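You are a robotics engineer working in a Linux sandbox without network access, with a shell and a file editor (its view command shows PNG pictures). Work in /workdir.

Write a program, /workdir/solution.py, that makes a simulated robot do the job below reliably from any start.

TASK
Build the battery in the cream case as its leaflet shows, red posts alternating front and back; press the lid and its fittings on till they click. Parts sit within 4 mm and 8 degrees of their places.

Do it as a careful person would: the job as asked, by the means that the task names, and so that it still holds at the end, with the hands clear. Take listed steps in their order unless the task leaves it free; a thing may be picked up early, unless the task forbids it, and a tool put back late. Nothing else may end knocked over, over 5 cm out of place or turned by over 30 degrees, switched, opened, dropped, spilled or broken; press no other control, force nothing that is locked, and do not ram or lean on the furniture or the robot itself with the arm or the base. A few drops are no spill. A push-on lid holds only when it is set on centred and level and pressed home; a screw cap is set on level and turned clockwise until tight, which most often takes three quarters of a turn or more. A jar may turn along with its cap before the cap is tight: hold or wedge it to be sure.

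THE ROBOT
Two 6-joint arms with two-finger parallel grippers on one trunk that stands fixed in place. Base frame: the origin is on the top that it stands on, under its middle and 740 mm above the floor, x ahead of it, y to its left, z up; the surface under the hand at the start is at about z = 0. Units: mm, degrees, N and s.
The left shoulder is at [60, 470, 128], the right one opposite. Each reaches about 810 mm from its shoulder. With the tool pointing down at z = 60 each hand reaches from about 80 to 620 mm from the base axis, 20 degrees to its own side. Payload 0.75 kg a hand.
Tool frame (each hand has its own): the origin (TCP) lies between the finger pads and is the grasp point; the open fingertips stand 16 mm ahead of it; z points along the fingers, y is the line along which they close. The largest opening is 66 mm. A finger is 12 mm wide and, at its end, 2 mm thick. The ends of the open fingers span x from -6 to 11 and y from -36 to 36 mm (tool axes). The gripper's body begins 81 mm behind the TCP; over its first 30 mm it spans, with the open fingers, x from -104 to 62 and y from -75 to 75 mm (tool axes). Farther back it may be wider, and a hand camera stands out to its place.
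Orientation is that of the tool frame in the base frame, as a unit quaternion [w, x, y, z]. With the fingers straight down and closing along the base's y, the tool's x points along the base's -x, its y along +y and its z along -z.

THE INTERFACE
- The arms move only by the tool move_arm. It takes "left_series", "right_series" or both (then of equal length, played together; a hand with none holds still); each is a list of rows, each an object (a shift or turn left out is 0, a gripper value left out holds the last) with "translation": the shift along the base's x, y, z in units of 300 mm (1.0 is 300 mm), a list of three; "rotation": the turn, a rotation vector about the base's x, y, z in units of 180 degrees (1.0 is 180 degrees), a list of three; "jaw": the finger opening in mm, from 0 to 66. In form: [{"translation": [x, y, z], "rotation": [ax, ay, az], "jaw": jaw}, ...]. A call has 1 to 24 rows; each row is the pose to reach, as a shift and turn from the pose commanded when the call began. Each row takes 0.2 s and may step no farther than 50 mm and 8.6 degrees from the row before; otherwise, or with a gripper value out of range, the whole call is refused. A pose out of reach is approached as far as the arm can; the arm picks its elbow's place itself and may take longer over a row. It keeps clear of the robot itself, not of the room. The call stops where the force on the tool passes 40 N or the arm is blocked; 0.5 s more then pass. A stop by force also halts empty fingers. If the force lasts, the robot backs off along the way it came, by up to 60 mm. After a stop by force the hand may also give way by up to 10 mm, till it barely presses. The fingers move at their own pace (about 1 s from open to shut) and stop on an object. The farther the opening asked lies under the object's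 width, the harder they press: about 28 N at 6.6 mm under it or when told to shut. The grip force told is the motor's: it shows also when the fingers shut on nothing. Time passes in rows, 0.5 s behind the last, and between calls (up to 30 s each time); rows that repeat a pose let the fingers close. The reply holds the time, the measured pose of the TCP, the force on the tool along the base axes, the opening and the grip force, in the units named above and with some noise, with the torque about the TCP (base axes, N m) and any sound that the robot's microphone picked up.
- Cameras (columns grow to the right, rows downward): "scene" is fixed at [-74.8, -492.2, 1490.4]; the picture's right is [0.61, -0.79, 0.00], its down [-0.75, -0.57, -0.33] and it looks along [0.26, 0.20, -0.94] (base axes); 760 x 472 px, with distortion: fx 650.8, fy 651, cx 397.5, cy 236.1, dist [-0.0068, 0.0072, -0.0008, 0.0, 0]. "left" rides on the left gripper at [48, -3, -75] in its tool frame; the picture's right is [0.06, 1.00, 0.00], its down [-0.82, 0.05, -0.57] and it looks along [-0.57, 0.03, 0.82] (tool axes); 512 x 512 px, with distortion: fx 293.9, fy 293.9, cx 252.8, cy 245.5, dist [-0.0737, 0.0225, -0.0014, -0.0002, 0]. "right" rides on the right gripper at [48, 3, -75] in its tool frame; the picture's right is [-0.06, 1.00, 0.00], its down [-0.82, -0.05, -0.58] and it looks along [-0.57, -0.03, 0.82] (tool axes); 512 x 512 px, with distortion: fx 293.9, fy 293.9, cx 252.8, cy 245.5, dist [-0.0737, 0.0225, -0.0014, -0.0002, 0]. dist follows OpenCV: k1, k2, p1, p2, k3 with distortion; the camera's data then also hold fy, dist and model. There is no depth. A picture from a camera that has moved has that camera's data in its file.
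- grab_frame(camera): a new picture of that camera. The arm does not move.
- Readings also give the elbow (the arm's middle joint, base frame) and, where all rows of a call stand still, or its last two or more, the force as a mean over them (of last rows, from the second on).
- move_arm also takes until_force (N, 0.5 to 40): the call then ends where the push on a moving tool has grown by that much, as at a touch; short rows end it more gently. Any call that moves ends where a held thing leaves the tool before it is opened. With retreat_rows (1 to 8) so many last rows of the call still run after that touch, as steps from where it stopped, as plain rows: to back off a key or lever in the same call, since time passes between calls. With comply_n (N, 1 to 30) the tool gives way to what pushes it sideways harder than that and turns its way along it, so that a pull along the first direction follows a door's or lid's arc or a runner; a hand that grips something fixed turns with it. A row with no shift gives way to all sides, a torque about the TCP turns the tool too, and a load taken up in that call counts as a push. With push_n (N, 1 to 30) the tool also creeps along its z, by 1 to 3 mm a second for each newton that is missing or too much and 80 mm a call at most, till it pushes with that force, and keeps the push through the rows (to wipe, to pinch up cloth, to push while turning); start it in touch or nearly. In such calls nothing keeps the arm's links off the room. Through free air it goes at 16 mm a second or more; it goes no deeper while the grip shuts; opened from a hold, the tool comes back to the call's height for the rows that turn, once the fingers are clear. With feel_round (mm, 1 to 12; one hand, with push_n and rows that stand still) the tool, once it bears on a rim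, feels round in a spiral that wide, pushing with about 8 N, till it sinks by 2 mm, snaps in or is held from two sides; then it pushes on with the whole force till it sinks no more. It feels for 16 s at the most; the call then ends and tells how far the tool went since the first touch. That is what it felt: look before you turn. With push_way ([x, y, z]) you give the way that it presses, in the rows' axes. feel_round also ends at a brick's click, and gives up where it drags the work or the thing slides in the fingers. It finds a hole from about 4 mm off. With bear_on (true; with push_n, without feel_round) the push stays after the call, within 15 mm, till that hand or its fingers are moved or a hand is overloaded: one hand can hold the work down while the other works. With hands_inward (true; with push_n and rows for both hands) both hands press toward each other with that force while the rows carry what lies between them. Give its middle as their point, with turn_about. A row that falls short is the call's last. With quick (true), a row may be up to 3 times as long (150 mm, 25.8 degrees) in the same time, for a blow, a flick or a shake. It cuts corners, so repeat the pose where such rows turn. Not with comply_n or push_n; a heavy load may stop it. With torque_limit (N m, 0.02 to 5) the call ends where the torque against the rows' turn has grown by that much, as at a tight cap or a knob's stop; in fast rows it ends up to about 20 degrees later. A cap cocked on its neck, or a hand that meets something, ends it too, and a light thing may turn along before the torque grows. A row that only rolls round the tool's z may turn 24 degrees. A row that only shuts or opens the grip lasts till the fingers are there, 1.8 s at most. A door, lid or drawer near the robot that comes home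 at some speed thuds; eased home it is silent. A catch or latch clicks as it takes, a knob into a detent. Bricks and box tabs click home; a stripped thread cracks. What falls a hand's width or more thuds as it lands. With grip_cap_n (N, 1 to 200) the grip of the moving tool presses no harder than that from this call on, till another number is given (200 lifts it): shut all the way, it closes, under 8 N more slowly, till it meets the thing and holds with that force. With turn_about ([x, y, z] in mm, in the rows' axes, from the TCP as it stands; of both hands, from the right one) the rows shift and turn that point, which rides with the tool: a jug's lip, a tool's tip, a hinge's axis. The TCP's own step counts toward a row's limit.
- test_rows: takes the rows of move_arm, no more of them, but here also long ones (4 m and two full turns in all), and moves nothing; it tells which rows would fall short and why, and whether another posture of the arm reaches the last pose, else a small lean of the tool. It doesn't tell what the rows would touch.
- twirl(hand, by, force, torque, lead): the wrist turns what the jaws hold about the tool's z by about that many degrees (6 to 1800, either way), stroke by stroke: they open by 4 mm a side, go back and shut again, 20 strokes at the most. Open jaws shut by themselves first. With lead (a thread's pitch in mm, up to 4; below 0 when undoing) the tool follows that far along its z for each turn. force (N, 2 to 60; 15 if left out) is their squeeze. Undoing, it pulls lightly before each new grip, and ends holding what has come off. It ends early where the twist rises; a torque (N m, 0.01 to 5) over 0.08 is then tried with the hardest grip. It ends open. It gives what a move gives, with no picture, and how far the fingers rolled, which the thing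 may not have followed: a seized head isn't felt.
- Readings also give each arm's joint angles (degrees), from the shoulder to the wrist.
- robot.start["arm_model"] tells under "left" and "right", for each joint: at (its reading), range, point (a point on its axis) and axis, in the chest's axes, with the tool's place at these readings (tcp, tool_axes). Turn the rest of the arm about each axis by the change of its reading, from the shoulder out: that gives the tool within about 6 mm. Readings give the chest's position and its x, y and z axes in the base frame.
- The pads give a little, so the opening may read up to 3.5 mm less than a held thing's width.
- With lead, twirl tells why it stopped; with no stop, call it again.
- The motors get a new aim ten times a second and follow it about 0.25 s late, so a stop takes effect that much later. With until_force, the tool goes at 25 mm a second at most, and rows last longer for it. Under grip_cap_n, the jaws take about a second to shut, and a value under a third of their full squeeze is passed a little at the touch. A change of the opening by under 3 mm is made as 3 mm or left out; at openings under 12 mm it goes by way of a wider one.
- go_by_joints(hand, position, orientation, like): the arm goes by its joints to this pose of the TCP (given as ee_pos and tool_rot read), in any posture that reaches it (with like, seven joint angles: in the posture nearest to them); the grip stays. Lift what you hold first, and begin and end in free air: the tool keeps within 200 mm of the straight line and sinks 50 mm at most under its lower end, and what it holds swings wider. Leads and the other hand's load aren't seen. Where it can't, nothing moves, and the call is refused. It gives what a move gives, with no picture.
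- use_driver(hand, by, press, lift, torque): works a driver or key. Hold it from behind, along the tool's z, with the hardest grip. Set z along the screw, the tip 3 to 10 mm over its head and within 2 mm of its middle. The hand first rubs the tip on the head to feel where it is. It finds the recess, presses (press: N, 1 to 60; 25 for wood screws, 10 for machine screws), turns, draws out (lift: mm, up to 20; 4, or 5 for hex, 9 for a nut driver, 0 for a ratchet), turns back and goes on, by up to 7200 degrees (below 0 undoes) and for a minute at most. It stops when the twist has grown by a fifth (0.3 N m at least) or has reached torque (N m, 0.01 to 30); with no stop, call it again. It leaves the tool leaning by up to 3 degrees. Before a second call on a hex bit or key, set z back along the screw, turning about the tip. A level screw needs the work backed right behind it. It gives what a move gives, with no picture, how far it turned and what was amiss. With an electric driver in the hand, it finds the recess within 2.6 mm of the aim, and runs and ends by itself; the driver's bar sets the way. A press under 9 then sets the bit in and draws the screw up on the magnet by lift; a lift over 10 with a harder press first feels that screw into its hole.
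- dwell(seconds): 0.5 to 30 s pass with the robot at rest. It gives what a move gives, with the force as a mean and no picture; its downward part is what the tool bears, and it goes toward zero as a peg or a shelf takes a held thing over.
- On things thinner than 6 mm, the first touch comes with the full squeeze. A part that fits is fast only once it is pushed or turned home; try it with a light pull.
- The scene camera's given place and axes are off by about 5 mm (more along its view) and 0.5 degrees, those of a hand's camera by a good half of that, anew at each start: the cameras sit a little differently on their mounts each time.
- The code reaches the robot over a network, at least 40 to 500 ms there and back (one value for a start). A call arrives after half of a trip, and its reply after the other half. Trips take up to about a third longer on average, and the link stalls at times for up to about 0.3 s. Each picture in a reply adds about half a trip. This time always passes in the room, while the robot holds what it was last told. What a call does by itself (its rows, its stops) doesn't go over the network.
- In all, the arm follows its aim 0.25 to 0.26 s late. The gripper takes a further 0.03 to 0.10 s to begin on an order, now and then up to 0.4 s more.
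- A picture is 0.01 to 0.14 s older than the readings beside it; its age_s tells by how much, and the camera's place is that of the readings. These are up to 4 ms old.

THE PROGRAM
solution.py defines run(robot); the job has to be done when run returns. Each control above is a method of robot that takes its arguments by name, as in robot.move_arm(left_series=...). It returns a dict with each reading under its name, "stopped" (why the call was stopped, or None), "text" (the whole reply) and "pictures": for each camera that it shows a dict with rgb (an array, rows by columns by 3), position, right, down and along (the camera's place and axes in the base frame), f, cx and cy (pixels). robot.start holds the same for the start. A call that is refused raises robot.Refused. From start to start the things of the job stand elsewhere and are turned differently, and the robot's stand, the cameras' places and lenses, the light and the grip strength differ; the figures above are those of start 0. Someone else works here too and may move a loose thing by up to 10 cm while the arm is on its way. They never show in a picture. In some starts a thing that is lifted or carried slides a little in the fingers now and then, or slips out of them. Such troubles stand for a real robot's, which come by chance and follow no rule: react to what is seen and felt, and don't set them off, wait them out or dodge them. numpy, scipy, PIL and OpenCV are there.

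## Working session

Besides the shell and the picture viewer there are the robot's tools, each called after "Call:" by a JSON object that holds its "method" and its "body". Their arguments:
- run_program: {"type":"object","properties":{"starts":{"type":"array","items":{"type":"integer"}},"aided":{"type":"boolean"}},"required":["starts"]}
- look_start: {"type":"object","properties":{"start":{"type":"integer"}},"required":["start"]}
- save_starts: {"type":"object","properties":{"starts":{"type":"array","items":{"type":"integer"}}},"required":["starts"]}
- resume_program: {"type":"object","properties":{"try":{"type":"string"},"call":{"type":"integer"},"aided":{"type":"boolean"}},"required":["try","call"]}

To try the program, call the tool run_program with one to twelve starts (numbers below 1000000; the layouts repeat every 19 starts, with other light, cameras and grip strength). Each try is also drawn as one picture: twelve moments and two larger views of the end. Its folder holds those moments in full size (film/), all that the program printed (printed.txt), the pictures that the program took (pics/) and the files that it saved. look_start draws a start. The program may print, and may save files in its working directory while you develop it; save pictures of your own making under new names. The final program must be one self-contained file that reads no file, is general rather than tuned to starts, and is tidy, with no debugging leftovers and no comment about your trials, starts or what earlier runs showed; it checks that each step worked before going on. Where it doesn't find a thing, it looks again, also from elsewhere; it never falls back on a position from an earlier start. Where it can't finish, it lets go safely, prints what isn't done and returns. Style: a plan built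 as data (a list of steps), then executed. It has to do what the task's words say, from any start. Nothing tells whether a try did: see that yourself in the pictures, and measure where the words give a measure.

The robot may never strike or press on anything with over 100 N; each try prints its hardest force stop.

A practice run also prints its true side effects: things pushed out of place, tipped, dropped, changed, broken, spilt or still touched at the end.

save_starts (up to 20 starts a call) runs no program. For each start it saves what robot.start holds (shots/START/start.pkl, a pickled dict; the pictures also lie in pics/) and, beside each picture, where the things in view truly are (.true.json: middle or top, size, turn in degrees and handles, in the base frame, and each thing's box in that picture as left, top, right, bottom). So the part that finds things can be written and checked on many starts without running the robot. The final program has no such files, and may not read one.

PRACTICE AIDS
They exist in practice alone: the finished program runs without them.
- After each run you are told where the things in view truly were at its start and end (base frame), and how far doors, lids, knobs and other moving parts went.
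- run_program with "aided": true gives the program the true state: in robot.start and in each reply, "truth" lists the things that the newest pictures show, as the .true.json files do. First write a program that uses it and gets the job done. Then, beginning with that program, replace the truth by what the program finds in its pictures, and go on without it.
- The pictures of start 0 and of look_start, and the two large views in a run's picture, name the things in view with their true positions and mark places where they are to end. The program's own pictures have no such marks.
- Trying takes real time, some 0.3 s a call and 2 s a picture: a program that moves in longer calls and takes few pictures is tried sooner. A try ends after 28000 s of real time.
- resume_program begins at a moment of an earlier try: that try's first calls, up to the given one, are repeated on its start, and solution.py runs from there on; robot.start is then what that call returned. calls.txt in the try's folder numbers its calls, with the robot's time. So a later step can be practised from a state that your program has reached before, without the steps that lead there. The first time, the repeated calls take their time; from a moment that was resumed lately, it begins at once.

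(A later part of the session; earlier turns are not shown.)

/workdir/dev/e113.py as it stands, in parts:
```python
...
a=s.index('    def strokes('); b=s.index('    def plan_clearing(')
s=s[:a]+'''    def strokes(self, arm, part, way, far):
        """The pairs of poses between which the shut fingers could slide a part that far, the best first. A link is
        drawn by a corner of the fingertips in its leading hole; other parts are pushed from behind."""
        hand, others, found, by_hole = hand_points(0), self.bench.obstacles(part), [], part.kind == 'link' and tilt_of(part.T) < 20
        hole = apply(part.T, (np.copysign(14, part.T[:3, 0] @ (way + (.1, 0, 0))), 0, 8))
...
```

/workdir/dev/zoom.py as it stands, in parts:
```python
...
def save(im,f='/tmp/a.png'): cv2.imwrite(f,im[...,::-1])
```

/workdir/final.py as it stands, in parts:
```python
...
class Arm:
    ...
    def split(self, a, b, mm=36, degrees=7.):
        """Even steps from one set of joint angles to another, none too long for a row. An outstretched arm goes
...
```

```bash
cd /workdir/dev; cat parts/p3*.py
```

```text
# ---------------------------------------------------------------- moving an arm

LIGHT = np.array([1, 0, 0, 1, 1, 1], bool)  # the joints that bear little weight
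SHAKE = np.radians([.6, -.6, .5, -.5, .4, -.4, .3, -.3, .2, -.2, 0])


class Trouble(Exception):
    """A step did not go as meant."""


class Arm:
    """One arm, moved between true poses. Its aim leads the joints by their sag and their friction."""

    def __init__(self, robot, hand):
        self.robot, self.hand = robot, hand
        self.model = Calibration(hand, robot.start)
        self.trim, self.shaken = np.zeros(6), np.zeros(6, bool)
        self.load, self.squeeze, self.haste = 0., 200, 1.
        self.wall = -575
        self.clicks = 0
        self.note(robot.start)
        self.aim, self.adrift = self.q, True

    def note(self, reply):
        self.reply = reply
        self.q = backward(self.hand, read_pose(reply, self.hand))
        self.width = reply[self.hand + '_width']
        self.listen(reply)

    def listen(self, reply):
        """Counts the catches that were heard to take, less those that let go again."""
        heard = str(reply.get('heard'))
        self.clicks += heard.count('snap') + heard.count('click') - heard.count('pop')

    @property
    def tool(self):
        return self.model.tool(self.q)

    def elbow_room(self, q):
        """How far the upper arm's corner, which swings out behind the shoulder, keeps from the wall at the right."""
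        return SHOULDER[self.hand][1] + (300 * np.sin(q[1]) - 44) * np.sin(q[0]) - 60 * abs(np.cos(q[0])) - self.wall

    def anchor(self, T):
        """Goes to a pose by the robot's own planner, after which the commanded pose is known."""
        turn = Rotation.from_matrix(T[:3, :3]).as_quat()[[3, 0, 1, 2]]
        self.note(self.robot.go_by_joints(hand=self.hand, position=T[:3, 3].tolist(), orientation=turn.tolist()))
        self.aim, self.adrift = backward(self.hand, T), False

    def levers(self, q, point):
        """How a point that rides with the tool shifts, and how the tool turns, with each joint."""
        tool, frames = self.model.chain(q)
        axes = np.array([F[:3, k] for F, k in zip(frames, AXES)])
        return np.c_[np.cross(axes, apply(tool, point) - np.array(frames)[:6, :3, 3]), axes].T

    def play(self, q):
        """Middle and half width of the band in which each joint comes to rest beside its aim."""
        fore = abs(np.sin(q[1] + q[2]))
        shoulder = .1 + (.58 + .34 * self.load) * abs(np.sin(q[1] + .2) + fore)
        elbow = .1 + (.36 + .4 * self.load) * fore
        roll, pitch = -self.levers(q, (0, 0, 0))[2, 3:5] / HAND_LENGTH * np.add((.45, .2), .72 * self.load)
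        return (np.radians([.05, shoulder, elbow, roll - .03, pitch - .08, 0]) + self.trim,
                np.radians([.14, .12 + .55 * shoulder, .15 + .42 * elbow, .17, .22, .25]))

    def rows(self, aims):
        origin = forward(self.hand, self.aim)
        return [{'translation': ((T[:3, 3] - origin[:3, 3]) / 300).tolist(),
                 'rotation': (Rotation.from_matrix(T[:3, :3] @ origin[:3, :3].T).as_rotvec() / np.pi).tolist()}
                for T in (forward(self.hand, aim) for aim in aims)]

    def send(self, aims, jaw=None, **options):
        """Plays these aims as rows. False where that was stopped or fell short; then the aim is only a guess."""
        if len(aims) > 21:
            return self.send(aims[:21], jaw) and self.send(aims[21:], jaw)
        rows = self.rows(aims)
        if jaw is not None:
            rows = [dict(row, jaw=float(np.clip(jaw, 0, 66))) for row in rows]
        self.note(self.robot.move_arm(**{self.hand + '_series': rows}, **options))
        done = not self.reply['stopped'] and 'out of reach' not in self.reply['text']
        self.aim = aims[-1]
        if not done:
            self.aim, self.adrift = self.q - (0 if 'measured one' in self.reply['text'] else self.play(self.q)[0]), True
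        return done

    def allows(self, path):
        """Whether the robot would follow these joint angles without meeting itself."""
        picks = np.unique(np.linspace(0, len(path) - 1, 24).round().astype(int))
        try:
            reply = self.robot.test_rows(**{self.hand + '_series': self.rows([path[i] for i in picks])})
        except self.robot.Refused:
            return True
        return 'would fall short' not in reply['text']

    def split(self, a, b, mm=36, degrees=7.):
        """Even steps from one set of joint angles to another, none too long for a row. An outstretched arm goes
        slowly, more so after a stop, or its friction would be taken for a push."""
        count = 1
        while True:
            path = [a + (b - a) * i / count for i in range(count + 1)]
            poses = [forward(self.hand, q) for q in path]
            worst = np.max([np.divide(apart(A, B), (mm, degrees)) for A, B in zip(poses, poses[1:])])
            pace = self.haste * np.clip((np.degrees(min(a[2], b[2])) - 30 - 19 * self.load) / 4, 2.5 - 2 * self.load, 12)
            worst = max(worst, (np.degrees(abs(b - a)) / (12, pace * (2 - self.load), pace, 12, 12, 12)).max() / count)
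            if worst <= 1:
                return path[1:]
            count = int(count * worst) + 1

    def straight(self, A, B, step=30):
        distance, angle = apart(A, B)
        count = int(max(distance / step, angle / 6)) + 1
        return [self.model.joints(between(A, B, (i + 1) / count)) for i in range(count)]

    def follow(self, path, jaw=None, free=True):
        """Runs through a list of joint angles. In free air it learns how far the joints now sag."""
        start = last = self.q
        way, aims, self.shaken = np.zeros(6), [self.aim], np.zeros(6, bool)
        for q in path:
            moves = abs(q - last) > np.radians(.15)
            way, last = np.where(moves, np.sign(q - last), way), np.where(moves, q, last)
            sag, band = self.play(q)
            aims += self.split(aims[-1], q - sag + way * band, 48, 8.3)
        if not self.send(aims[1:], jaw):
            self.haste = max(self.haste * .6, .3)
            return False
        self.haste = min(self.haste + .2, 1)
        if free:
            self.learn(way * ((self.q - start) * way > np.radians(.8)))
        return True

    def learn(self, way):
        if self.adrift:
            return
        sag, band = self.play(self.q)
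        lag = self.q - self.aim - sag
        self.trim = self.trim + ~LIGHT * np.where(way != 0, .5 * (lag + way * band), lag - lag.clip(-band, band))

    def line(self, T, step=30, free=True):
        return self.follow(self.straight(self.tool, T, step), free=free)

    def nudge(self, turn, free=True, shake=False):
        """Turns some joints a little, their play taken up first; the others are left without strain.
        Those to shake swing about their aim, ever less, and so come to rest right on it."""
        sag, band = self.play(self.q)
        way, pull = np.sign(turn), self.aim + sag - self.q
        pull = np.where(way == 0, pull.clip(-.5 * band, .5 * band), way * np.maximum(pull * way, .9 * band))
        aim = self.q - sag + np.where(shake, 0, pull) + turn
        done = self.send(self.split(self.aim, aim, 10) + [aim + swing * shake for swing in SHAKE if np.any(shake)])
        if free and not done:
            raise Trouble('the %s hand has met something' % self.hand)
        if free:
            self.learn(way * (np.arange(6) == 2))

    def sink(self, point, mm):
        """Lowers a point that rides with the tool by the shoulder alone."""
        self.nudge(-np.eye(6)[1] * mm / self.levers(self.q, point)[2, 1], free=False)

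    def correct(self, T, point, above=0., within=1., span=30., finely=False):
        """One correction toward a pose, judged at a point that rides with the tool and a span around it. With above,
        the point is to stay that much higher, where the shoulder alone can lower it. True where none was needed.
        Elbow and forearm make no small turns well, so the wrist makes up for them."""
        self.trim = self.trim + .7 * self.shaken * (self.q - self.aim - self.play(self.q)[0])
        low = self.q.copy()
        for _ in range(3):
            tool, J = self.model.tool(low), self.levers(low, point)
            miss = np.r_[apply(T, point) - apply(tool, point), untwist(T @ inv(tool))[3:]]
            low[1] += miss[2] / J[2, 1]
        if np.linalg.norm(miss[:3]) > 30 or np.linalg.norm(miss[3:]) > .3:
            raise Trouble('the %s hand is far from where it should be' % self.hand)
        turn, shake = np.zeros(6), LIGHT & finely & (not self.shaken.any())
        if np.linalg.norm(miss * (1, 1, 0, 0, 0, span)) > within or np.degrees(np.linalg.norm(miss[3:5])) > 1.5 or shake.any():
            used = abs(np.linalg.solve(J, miss)) >= np.radians([0, 0, .8 * np.cos(low[3]) ** 2, .5, 0, 0])
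            weights = np.array([1, 1, 1, 10, 10, 100])
            turn[used] = np.linalg.lstsq(weights[:, None] * J[:, used], weights * miss, rcond=None)[0]
            matters = abs(turn) * np.linalg.norm(J.T * (1, 1, 1, 40, 40, span), axis=1) > .4 * within
            shake |= LIGHT & finely & matters
            turn[LIGHT & ~matters & ~shake] = 0
        turn[1] += low[1] - self.q[1] + above / J[2, 1]
        if abs(turn[1] * J[2, 1]) < .8 + min(.25 * above, 2):
            turn[1] = 0
        if turn.any():
            self.shaken = shake if shake.any() else self.shaken & (turn == 0)
            self.nudge(turn, shake=shake)
        return not turn.any()

    def settle(self, T, point=(0, 0, 0), within=1.2, rounds=4):
        return any(self.correct(T, point, 0, within) for _ in range(rounds))

    def press(self, point):
        """Pushes straight down ever harder, each joint by its share so that the tool does not tilt, till
        something clicks; then eases off."""
        aim, felt, clicks = self.q - self.play(self.q)[0], 0, self.clicks
        for force in (12, 19, 25, 29, 32, 35):
            aim = aim - SOFTNESS * self.levers(self.q, point)[2] / 1000 * np.clip(force - felt, 0, 12)
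            tool = self.tool #dev
            done = self.send(self.split(self.aim, aim, 8) + [aim])
            felt = self.reply[self.hand + '_wrist_force'][2]
            note('   press', force, self.reply[self.hand + '_wrist_force'], tw(inv(tool) @ self.tool), self.clicks)
            if self.clicks > clicks or not done:
                break
        self.send(self.split(self.aim, .4 * self.aim + .6 * (self.q - self.play(self.q)[0])))

    def jaws(self, width, force=200):
        self.send([self.aim] * 2, width, **({} if force == self.squeeze else {'grip_cap_n': force}))
        self.squeeze = force
        return self.width

    def look(self, margin=4):
        """A new picture of this arm's camera, with the fingers masked."""
        reply = self.robot.grab_frame(camera=self.hand)
        picture = reply['pictures'][self.hand]
        self.listen(reply)
        self.q = backward(self.hand, camera_pose(picture) @ inv(self.model.mount))
        view = View(picture, self.tool @ self.model.eye)
        view.mask_fingers(self.model.eye, self.width, margin)
        view.q, view.hand = self.q, self.hand
        return view
```

```bash
cd /workdir/runs/063_start319/pics; python3 -c "
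from PIL import Image, ImageDraw
names='452 454 461 466 469 471 481 493 512 532 564 582'.split()
W=Image.new('RGB',(4*512,3*512))
for i,n in enumerate(names):
    im=Image.open(n+'_left.png').convert('RGB'); ImageDraw.Draw(im).text((5,5),n,fill=(255,255,0)); W.paste(im,((i%4)*512,(i//4)*512))
W.save('/tmp/a.png')
"
```

```text
(no output)
```

View /tmp/a.png

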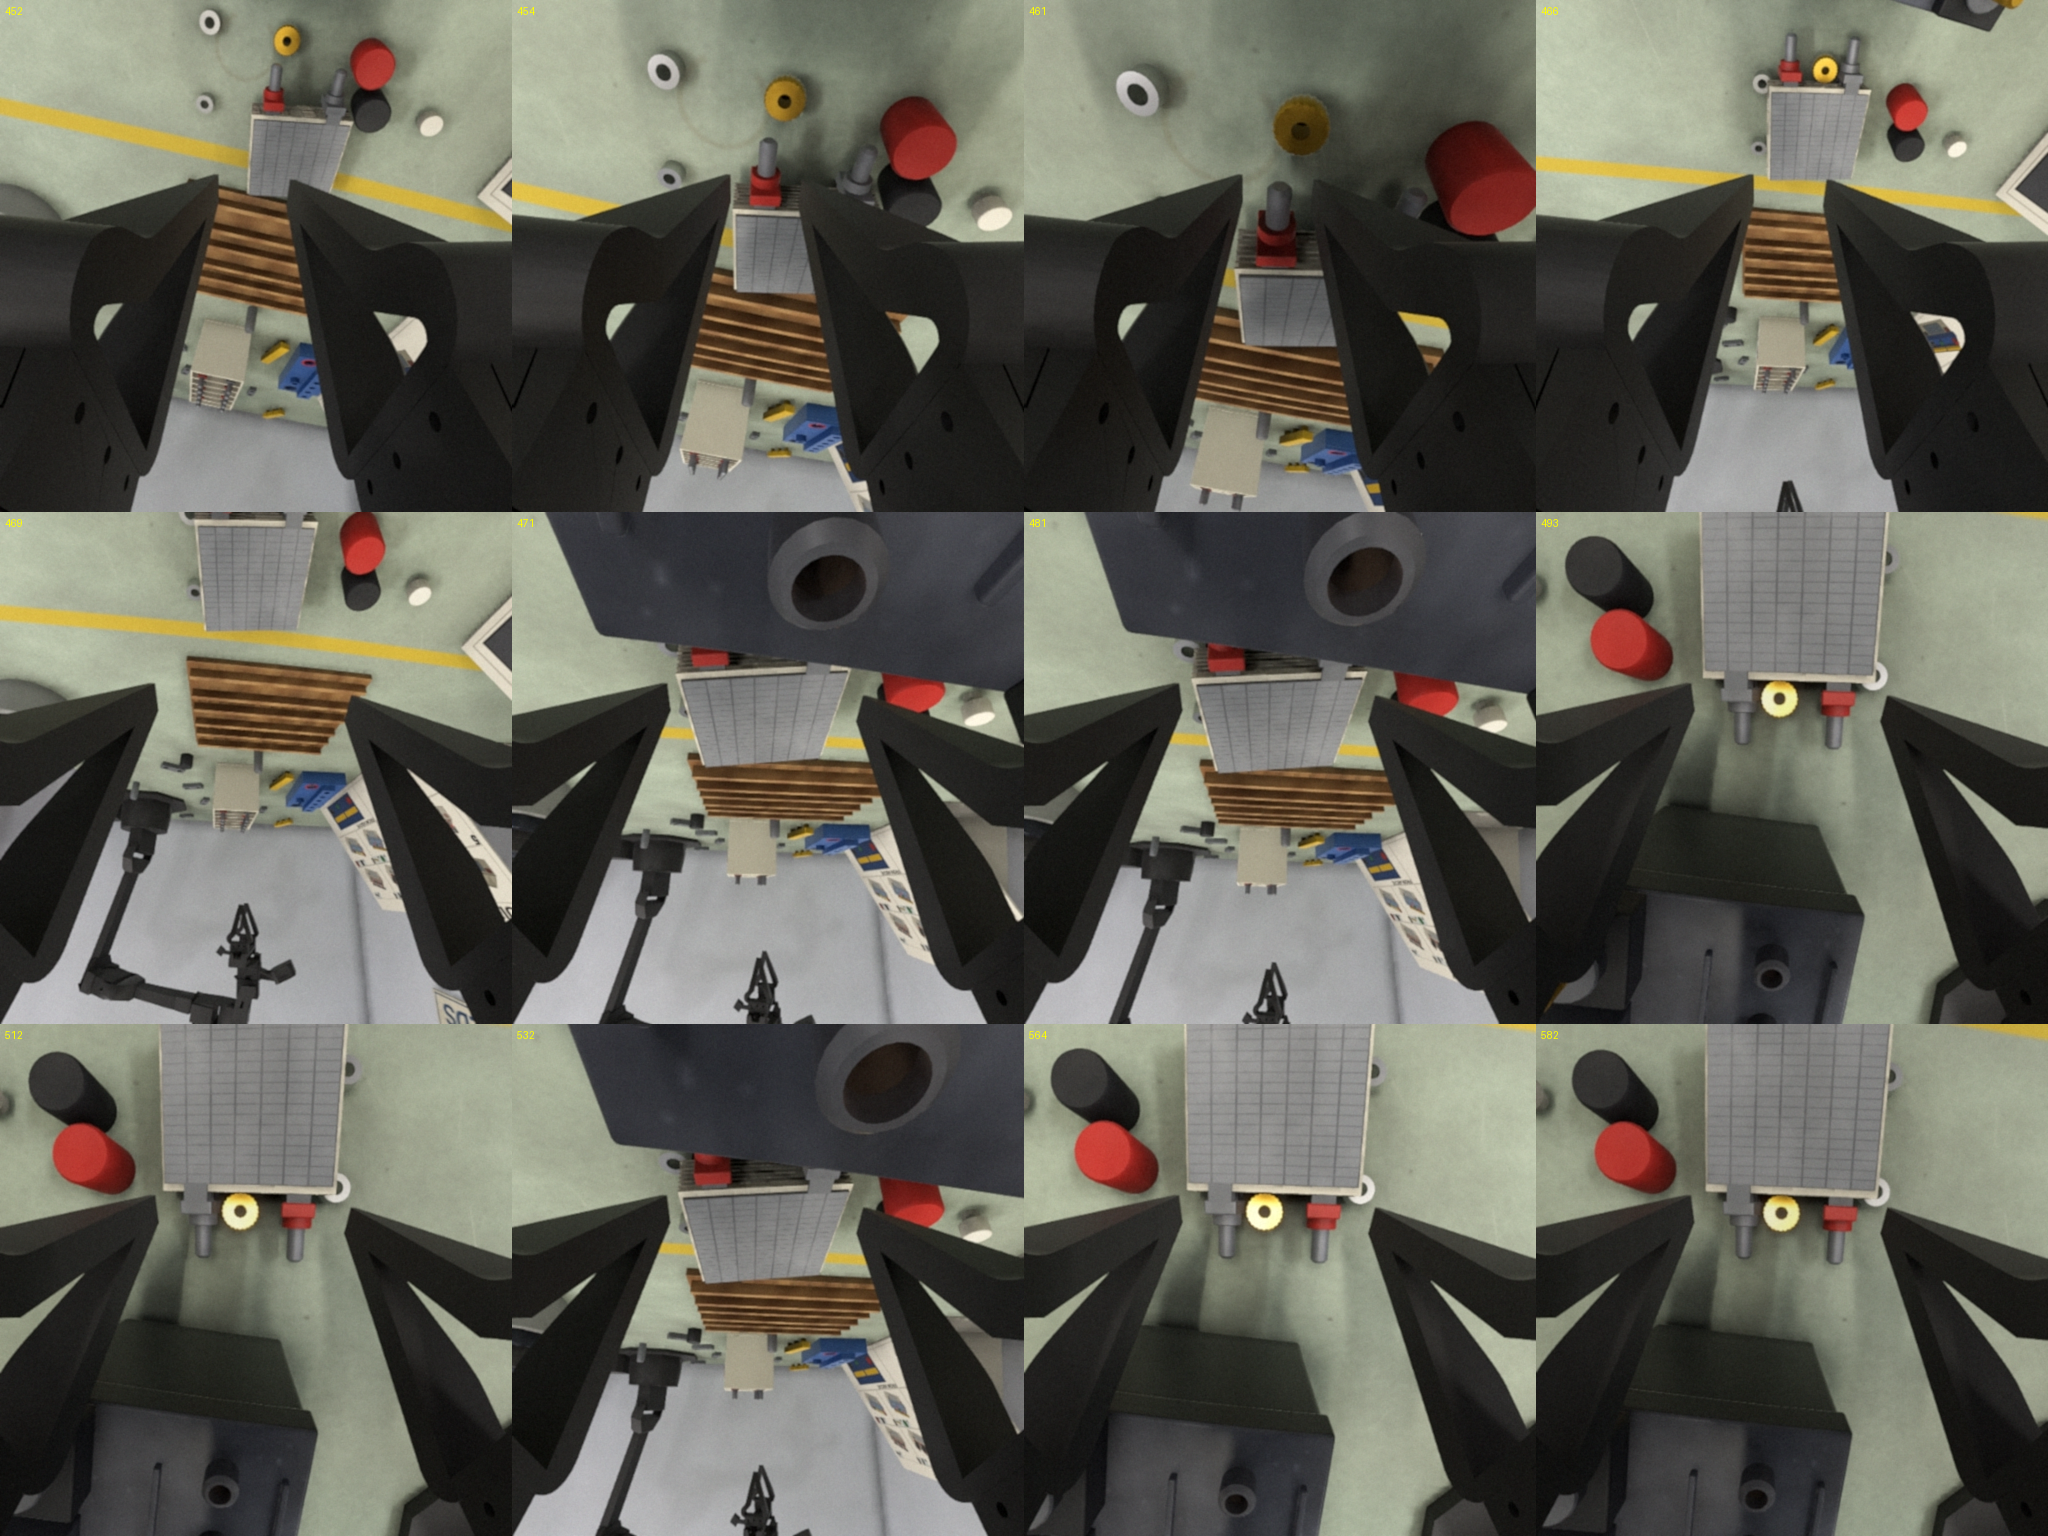

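```bash
cd /workdir/dev; cat parts/p6_*.py
```

```text
# ---------------------------------------------------------------- what lies on the bench

class Part:
    """A thing of the job: its pose, unless it is lost, and what it is fitted to."""

    def __init__(self, kind):
        self.kind, self.T, self.lost = kind, None, True
        self.on, self.seat = None, None
        self.tried = []

    @property
    def shape(self):
        return KINDS[self.kind].shape

    @property
    def solid(self):
        return self.shape, self.T, KINDS[self.kind].span

    @property
    def on_face(self):
        return self.kind == 'pack' and abs(self.T[2, 0]) > .37

    @property
    def middle(self):
        return apply(self.T, KINDS[self.kind].middle)


class Bench:
    """The two arms and all that is known to stand on the bench."""

    def __init__(self, robot, kinds):
        self.left, self.right = Arm(robot, 'left'), Arm(robot, 'right')
        self.parts = [Part(kind) for kind in ['case'] + kinds]
        self.case, self.lid = self.parts[0], self.parts[1 + kinds.index('lid')]
        self.tape, self.spots, self.strays = np.inf, np.zeros((0, 3)), []
        self.enclose(place(y=self.right.wall), [(-900, 900, 520)])

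    def other(self, arm):
        return self.left if arm is self.right else self.right

    def loose(self, kind=None):
        return [part for part in self.parts if part.on is None and kind in (None, part.kind)]

    def missing(self, kind=None):
        return [part for part in self.loose(kind) if part.lost]

    def base(self, step):
        return self.lid if step.on == 'lid' else self.case

    def known(self, but=None):
        return [part for part in self.parts if not part.lost and part is not but]

    def enclose(self, wall, boards):
        """Notes what is fixed: the table, the robot's mast and feet, the wall, and the leaflets, which lean back."""
        table, side, leaflets, lean = Shape(), Shape(), Shape(), np.radians(24)
        table.box(-900, 900, -900, 900, -100, 0)
        table.cylinder(0, 0, 55, 0, 600)
        for x, y, _ in SHOULDER.values():
            table.cylinder(x, y, 100, 0, 20)
            table.cylinder(x, y, 70, 0, 170)
        side.box(-900, 900, -300, 0, 0, 900)
        for y0, y1, x in boards:
            leaflets.box(x * np.cos(lean), x + 200, y0, y1, 0, x * np.sin(lean) + 330)
        self.fixtures = [(table, np.eye(4), 2e3), (side, wall, 2e3), (leaflets, pose(ry(lean)), 2e3)]
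        self.right.wall = apply(wall, [(-100, 0, 0), (60, 0, 0)])[:, 1].max()

    def measure(self, chart):
        """Takes from a chart of the whole bench where the mat ends, the tape that bounds this workplace, and bare spots."""
        seen = chart.count(COLOURS, 0) + .01
        mat = cv2.morphologyEx(np.uint8(chart.count(('mat',), 0) / seen > .2), cv2.MORPH_OPEN, np.ones((4, 4)))
        x, y = chart.floor[0, :, 0], chart.floor[:, 0, 1]
        ends = y[mat.argmax(0)]
        near, far = (np.median(ends[abs(x - at) < 80]) for at in (260, 440))
        slope = np.clip((far - near) / 180, -.08, .08)
        feet = np.maximum(x[-1 - mat[:, ::-1].argmax(1)], 500)
        feet = cv2.morphologyEx(cv2.medianBlur(np.float32(feet), 5), cv2.MORPH_CLOSE, np.ones((91, 1)))
        feet = feet.ravel()[:len(y) // 10 * 10].reshape(-1, 10).min(1) // 6 * 6
        cuts = np.r_[0, np.nonzero(np.diff(feet))[0] + 1, len(feet)]
        self.enclose(place(260, near, 0, np.degrees(slope)), [(y[10 * i], y[10 * j - 1] + 2, feet[i]) for i, j in zip(cuts, cuts[1:])])
        stripe = (chart.count(('yellow',), 0) / seen > .5).mean(1) * (y > 100)
        self.tape = y[stripe.argmax()] if stripe.max() > .15 else np.inf
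        for part in self.known():
            if abs(part.T[2, 3]) < 3:
                mat |= chart.covered([part.solid], 24 if part in (self.case, self.lid) else 12)
        clear = np.minimum(cv2.distanceTransform(mat, cv2.DIST_L2, 3) * chart.CELL, x + 20)
        self.spots = np.dstack([chart.floor[..., :2], clear])[::8, ::8].reshape(-1, 3)

    def note_strays(self, chart):
        """Takes from a chart the small things of the next workplace that stand near a fallen pack."""
        fallen = [part.solid for part in self.known() if part.on_face]
        own = np.any([chart.covered([part.solid for part in self.known()], 2, height) for height in (10, 22, 34, 46)], 0)
        free = chart.covered(fallen, 110) & ~own & (chart.floor[..., 1] > self.tape + 12)
        self.strays = chart.strays(free) if free.any() else []

    def is_bare(self, points):
        """Whether there is only mat, or a known part, under all of these points."""
        return (np.linalg.norm(points[:, None, :2] - self.spots[:, :2], axis=2) < self.spots[:, 2]).any(1).all()

    def is_by_case(self, point, within):
        return self.case.shape.distance(apply(inv(self.case.T), [(*point[:2], 50)]))[0] < within

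    def ceiling(self, but=None):
        """The height above which all is free. A pack that was lost near the case may stand on its rim."""
        tops = [apply(part.T, KINDS[part.kind].points)[:, 2].max() for part in self.known(but)]
        tops += [195 for part in self.missing('pack') if part.T is not None and self.is_by_case(part.middle, 60)]
        return max(tops + [145]) + 20

    def obstacles(self, but=None):
        return self.fixtures + [part.solid for part in self.known(but)] + self.strays

    def is_taken(self, kind, T):
        """Whether a part at T would lie within another."""
        core = apply(T, KINDS[kind].middle + .6 * (KINDS[kind].points - KINDS[kind].middle))
        return any((other.shape.distance(apply(inv(other.T), core)) < 0).mean() > .15 for other in self.known())

    def neighbours(self, T, views, but=None):
        """The parts that may hide a thing at T in these views."""
        eyes = np.array([view.T[:3, 3] for view in views])
        rays = (eyes[:, None] + np.linspace(.4, 1, 8)[:, None] * (T[:3, 3] - eyes)[:, None]).reshape(-1, 3)
        return [(other.shape, other.T) for other in self.known(but) if np.linalg.norm((rays - other.T[:3, 3])[:, :2], axis=1).min() < 110]

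    def put(self, part, T):
        """Notes a part's pose, and that of all that is fitted to it."""
        part.T, part.lost = twist(untwist(T)), False
        for other in self.parts:
            if other.on is part:
                self.put(other, part.T @ other.seat)

    def claim(self, kind, T):
        """Gives a lost part of this kind that pose. False where none is lost or the place is taken."""
        if not self.missing(kind) or self.is_taken(kind, T):
            return False
        self.put(self.missing(kind)[0], T)
        return True

    def ground(self):
        """Takes no part to lie lower than the table."""
        for part in self.known(self.case):
            part.T = shifted(part.T, z=-min(KINDS[part.kind].lowest(part.T) + .3, 0))

    def lose(self, part):
        part.lost = True
        for other in self.parts:
            if other.on is part:
                self.lose(other)

    def fit(self, part, T, views, mm, good=.5):
        """The part's best pose within about that many millimetres of T."""
        kind, fallen = KINDS[part.kind], tilt_of(T) > 20
        height, rock = (mm, .7 * mm) if part.kind == 'pack' else (.3, 2) if fallen and kind.round else (.6, .5)
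        if apply(T, kind.middle)[2] > 75:
            height, rock = mm, (1 + kind.small) * mm
        world = carried(spread((mm, mm, height), (rock, rock, 1.5 * mm)), pose(T[:3, :3].T, kind.middle))
        free = np.diag([1, 1, 1, 1, 1, not kind.round])
        others = self.neighbours(T, views, part)
        fit = locate(views, part.shape, T, free @ world @ free + spread(.01, .01), others, good + .15 * fallen,
                     widths=(6, 4, 3, 2, 1.5, 1, 1)[2 * (mm < 4):])
        if part.kind == 'pack' and tilt_of(fit.T) < 6:
            level = place(*apply(fit.T, (0, 0, 85)) - (0, 0, 85), yaw_of(fit.T))
            level = refine(views, part.shape, level, spread(2, (.3, .3, 2)), others)
            return level if level.score > fit.score - .05 else fit
        return fit

    def judge(self, part, T, views, mm):
        """The part's best pose near T or near one that looks much alike, and its likeness there. It is left lost."""
        fits, last = [], part.T
        for twin in [UPRIGHT] + [twin for twin in KINDS[part.kind].twins if tilt_of(T @ twin) < 120]:
            self.put(part, T @ twin)
            fits.append(self.fit(part, part.T, views, mm, .72 if part is self.case else .58))
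        self.put(part, max(fits, key=lambda fit: fit.evidence).T)
        found, part.T = (part.T, self.likeness(part, part.T, views)), last
        self.lose(part)
        return found

    def likeness(self, part, T, views):
        """The share of a part's edges that is found at T in pictures from afar, which need not quite agree."""
        fits = [refine([view], part.shape, T, spread(1.5, .01), self.neighbours(T, views, part), widths=(2, 1.5, 1)) for view in views]
        return sum(fit.score * fit.count for fit in fits) / max(sum(fit.count for fit in fits), 150)

    def check_rest(self, part, fit, views):
        """Checks that a small part does not rest otherwise than is thought. End for end, a round one shows
        little more than one further ring."""
        kind = KINDS[part.kind]
        poses = [place(*apply(fit.T, kind.middle)[:2], 0, yaw) @ rest for rest in [UPRIGHT] + kind.falls
                 for yaw in range(0, 360, 360 if kind.round and abs(rest[2, 2]) > .9 else 30)]
        rivals = [(T, .55, .12) for T in poses if T[:3, 2] @ fit.T[:3, 2] < .5] + [(fit.T @ twin, .5, .04) for twin in kind.twins if kind.round]
        fits = [(self.fit(part, T, views, 4, -1), least, margin) for T, least, margin in rivals]
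        better = [other for other, least, margin in fits if other.score > least and other.evidence > fit.evidence + margin * other.count]
        other = max((item[0] for item in fits), key=lambda other: other.evidence) #dev
        note('  otherwise', part.kind, round(fit.score, 2), fit.count, round(other.score, 2), other.count, round(tilt_of(other.T)))
        if better:
            self.put(part, max(better, key=lambda other: other.evidence).T)
            raise Trouble('the %s has fallen over' % part.kind)

    def confirm(self, part, views, mm):
        """Notes where exactly these pictures show a part; the last of them has to show it by itself.
        False where its place is out of their sight."""
        kind, fit = KINDS[part.kind], self.fit(part, part.T, views, mm)
        if fit.count < 15:
            return False
        if kind.small and (fit.score < .5 or len(part.tried) > 1):
            self.check_rest(part, fit, views)
        last = refine(views[-1:], part.shape, fit.T, spread(.7, .1), self.neighbours(fit.T, views, part), widths=(1.5, 1))
        note('confirm', part.kind, round(fit.score, 2), fit.count, round(last.score, 2), last.count, tw(inv(part.T) @ fit.T))
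        if fit.score < (.38 if mm > 2 else .3) or (last.count > 30 and last.score < .28):
            self.lose(part)
            raise Trouble('the %s is not where it was' % part.kind)
        self.put(part, fit.T)
        return True
```

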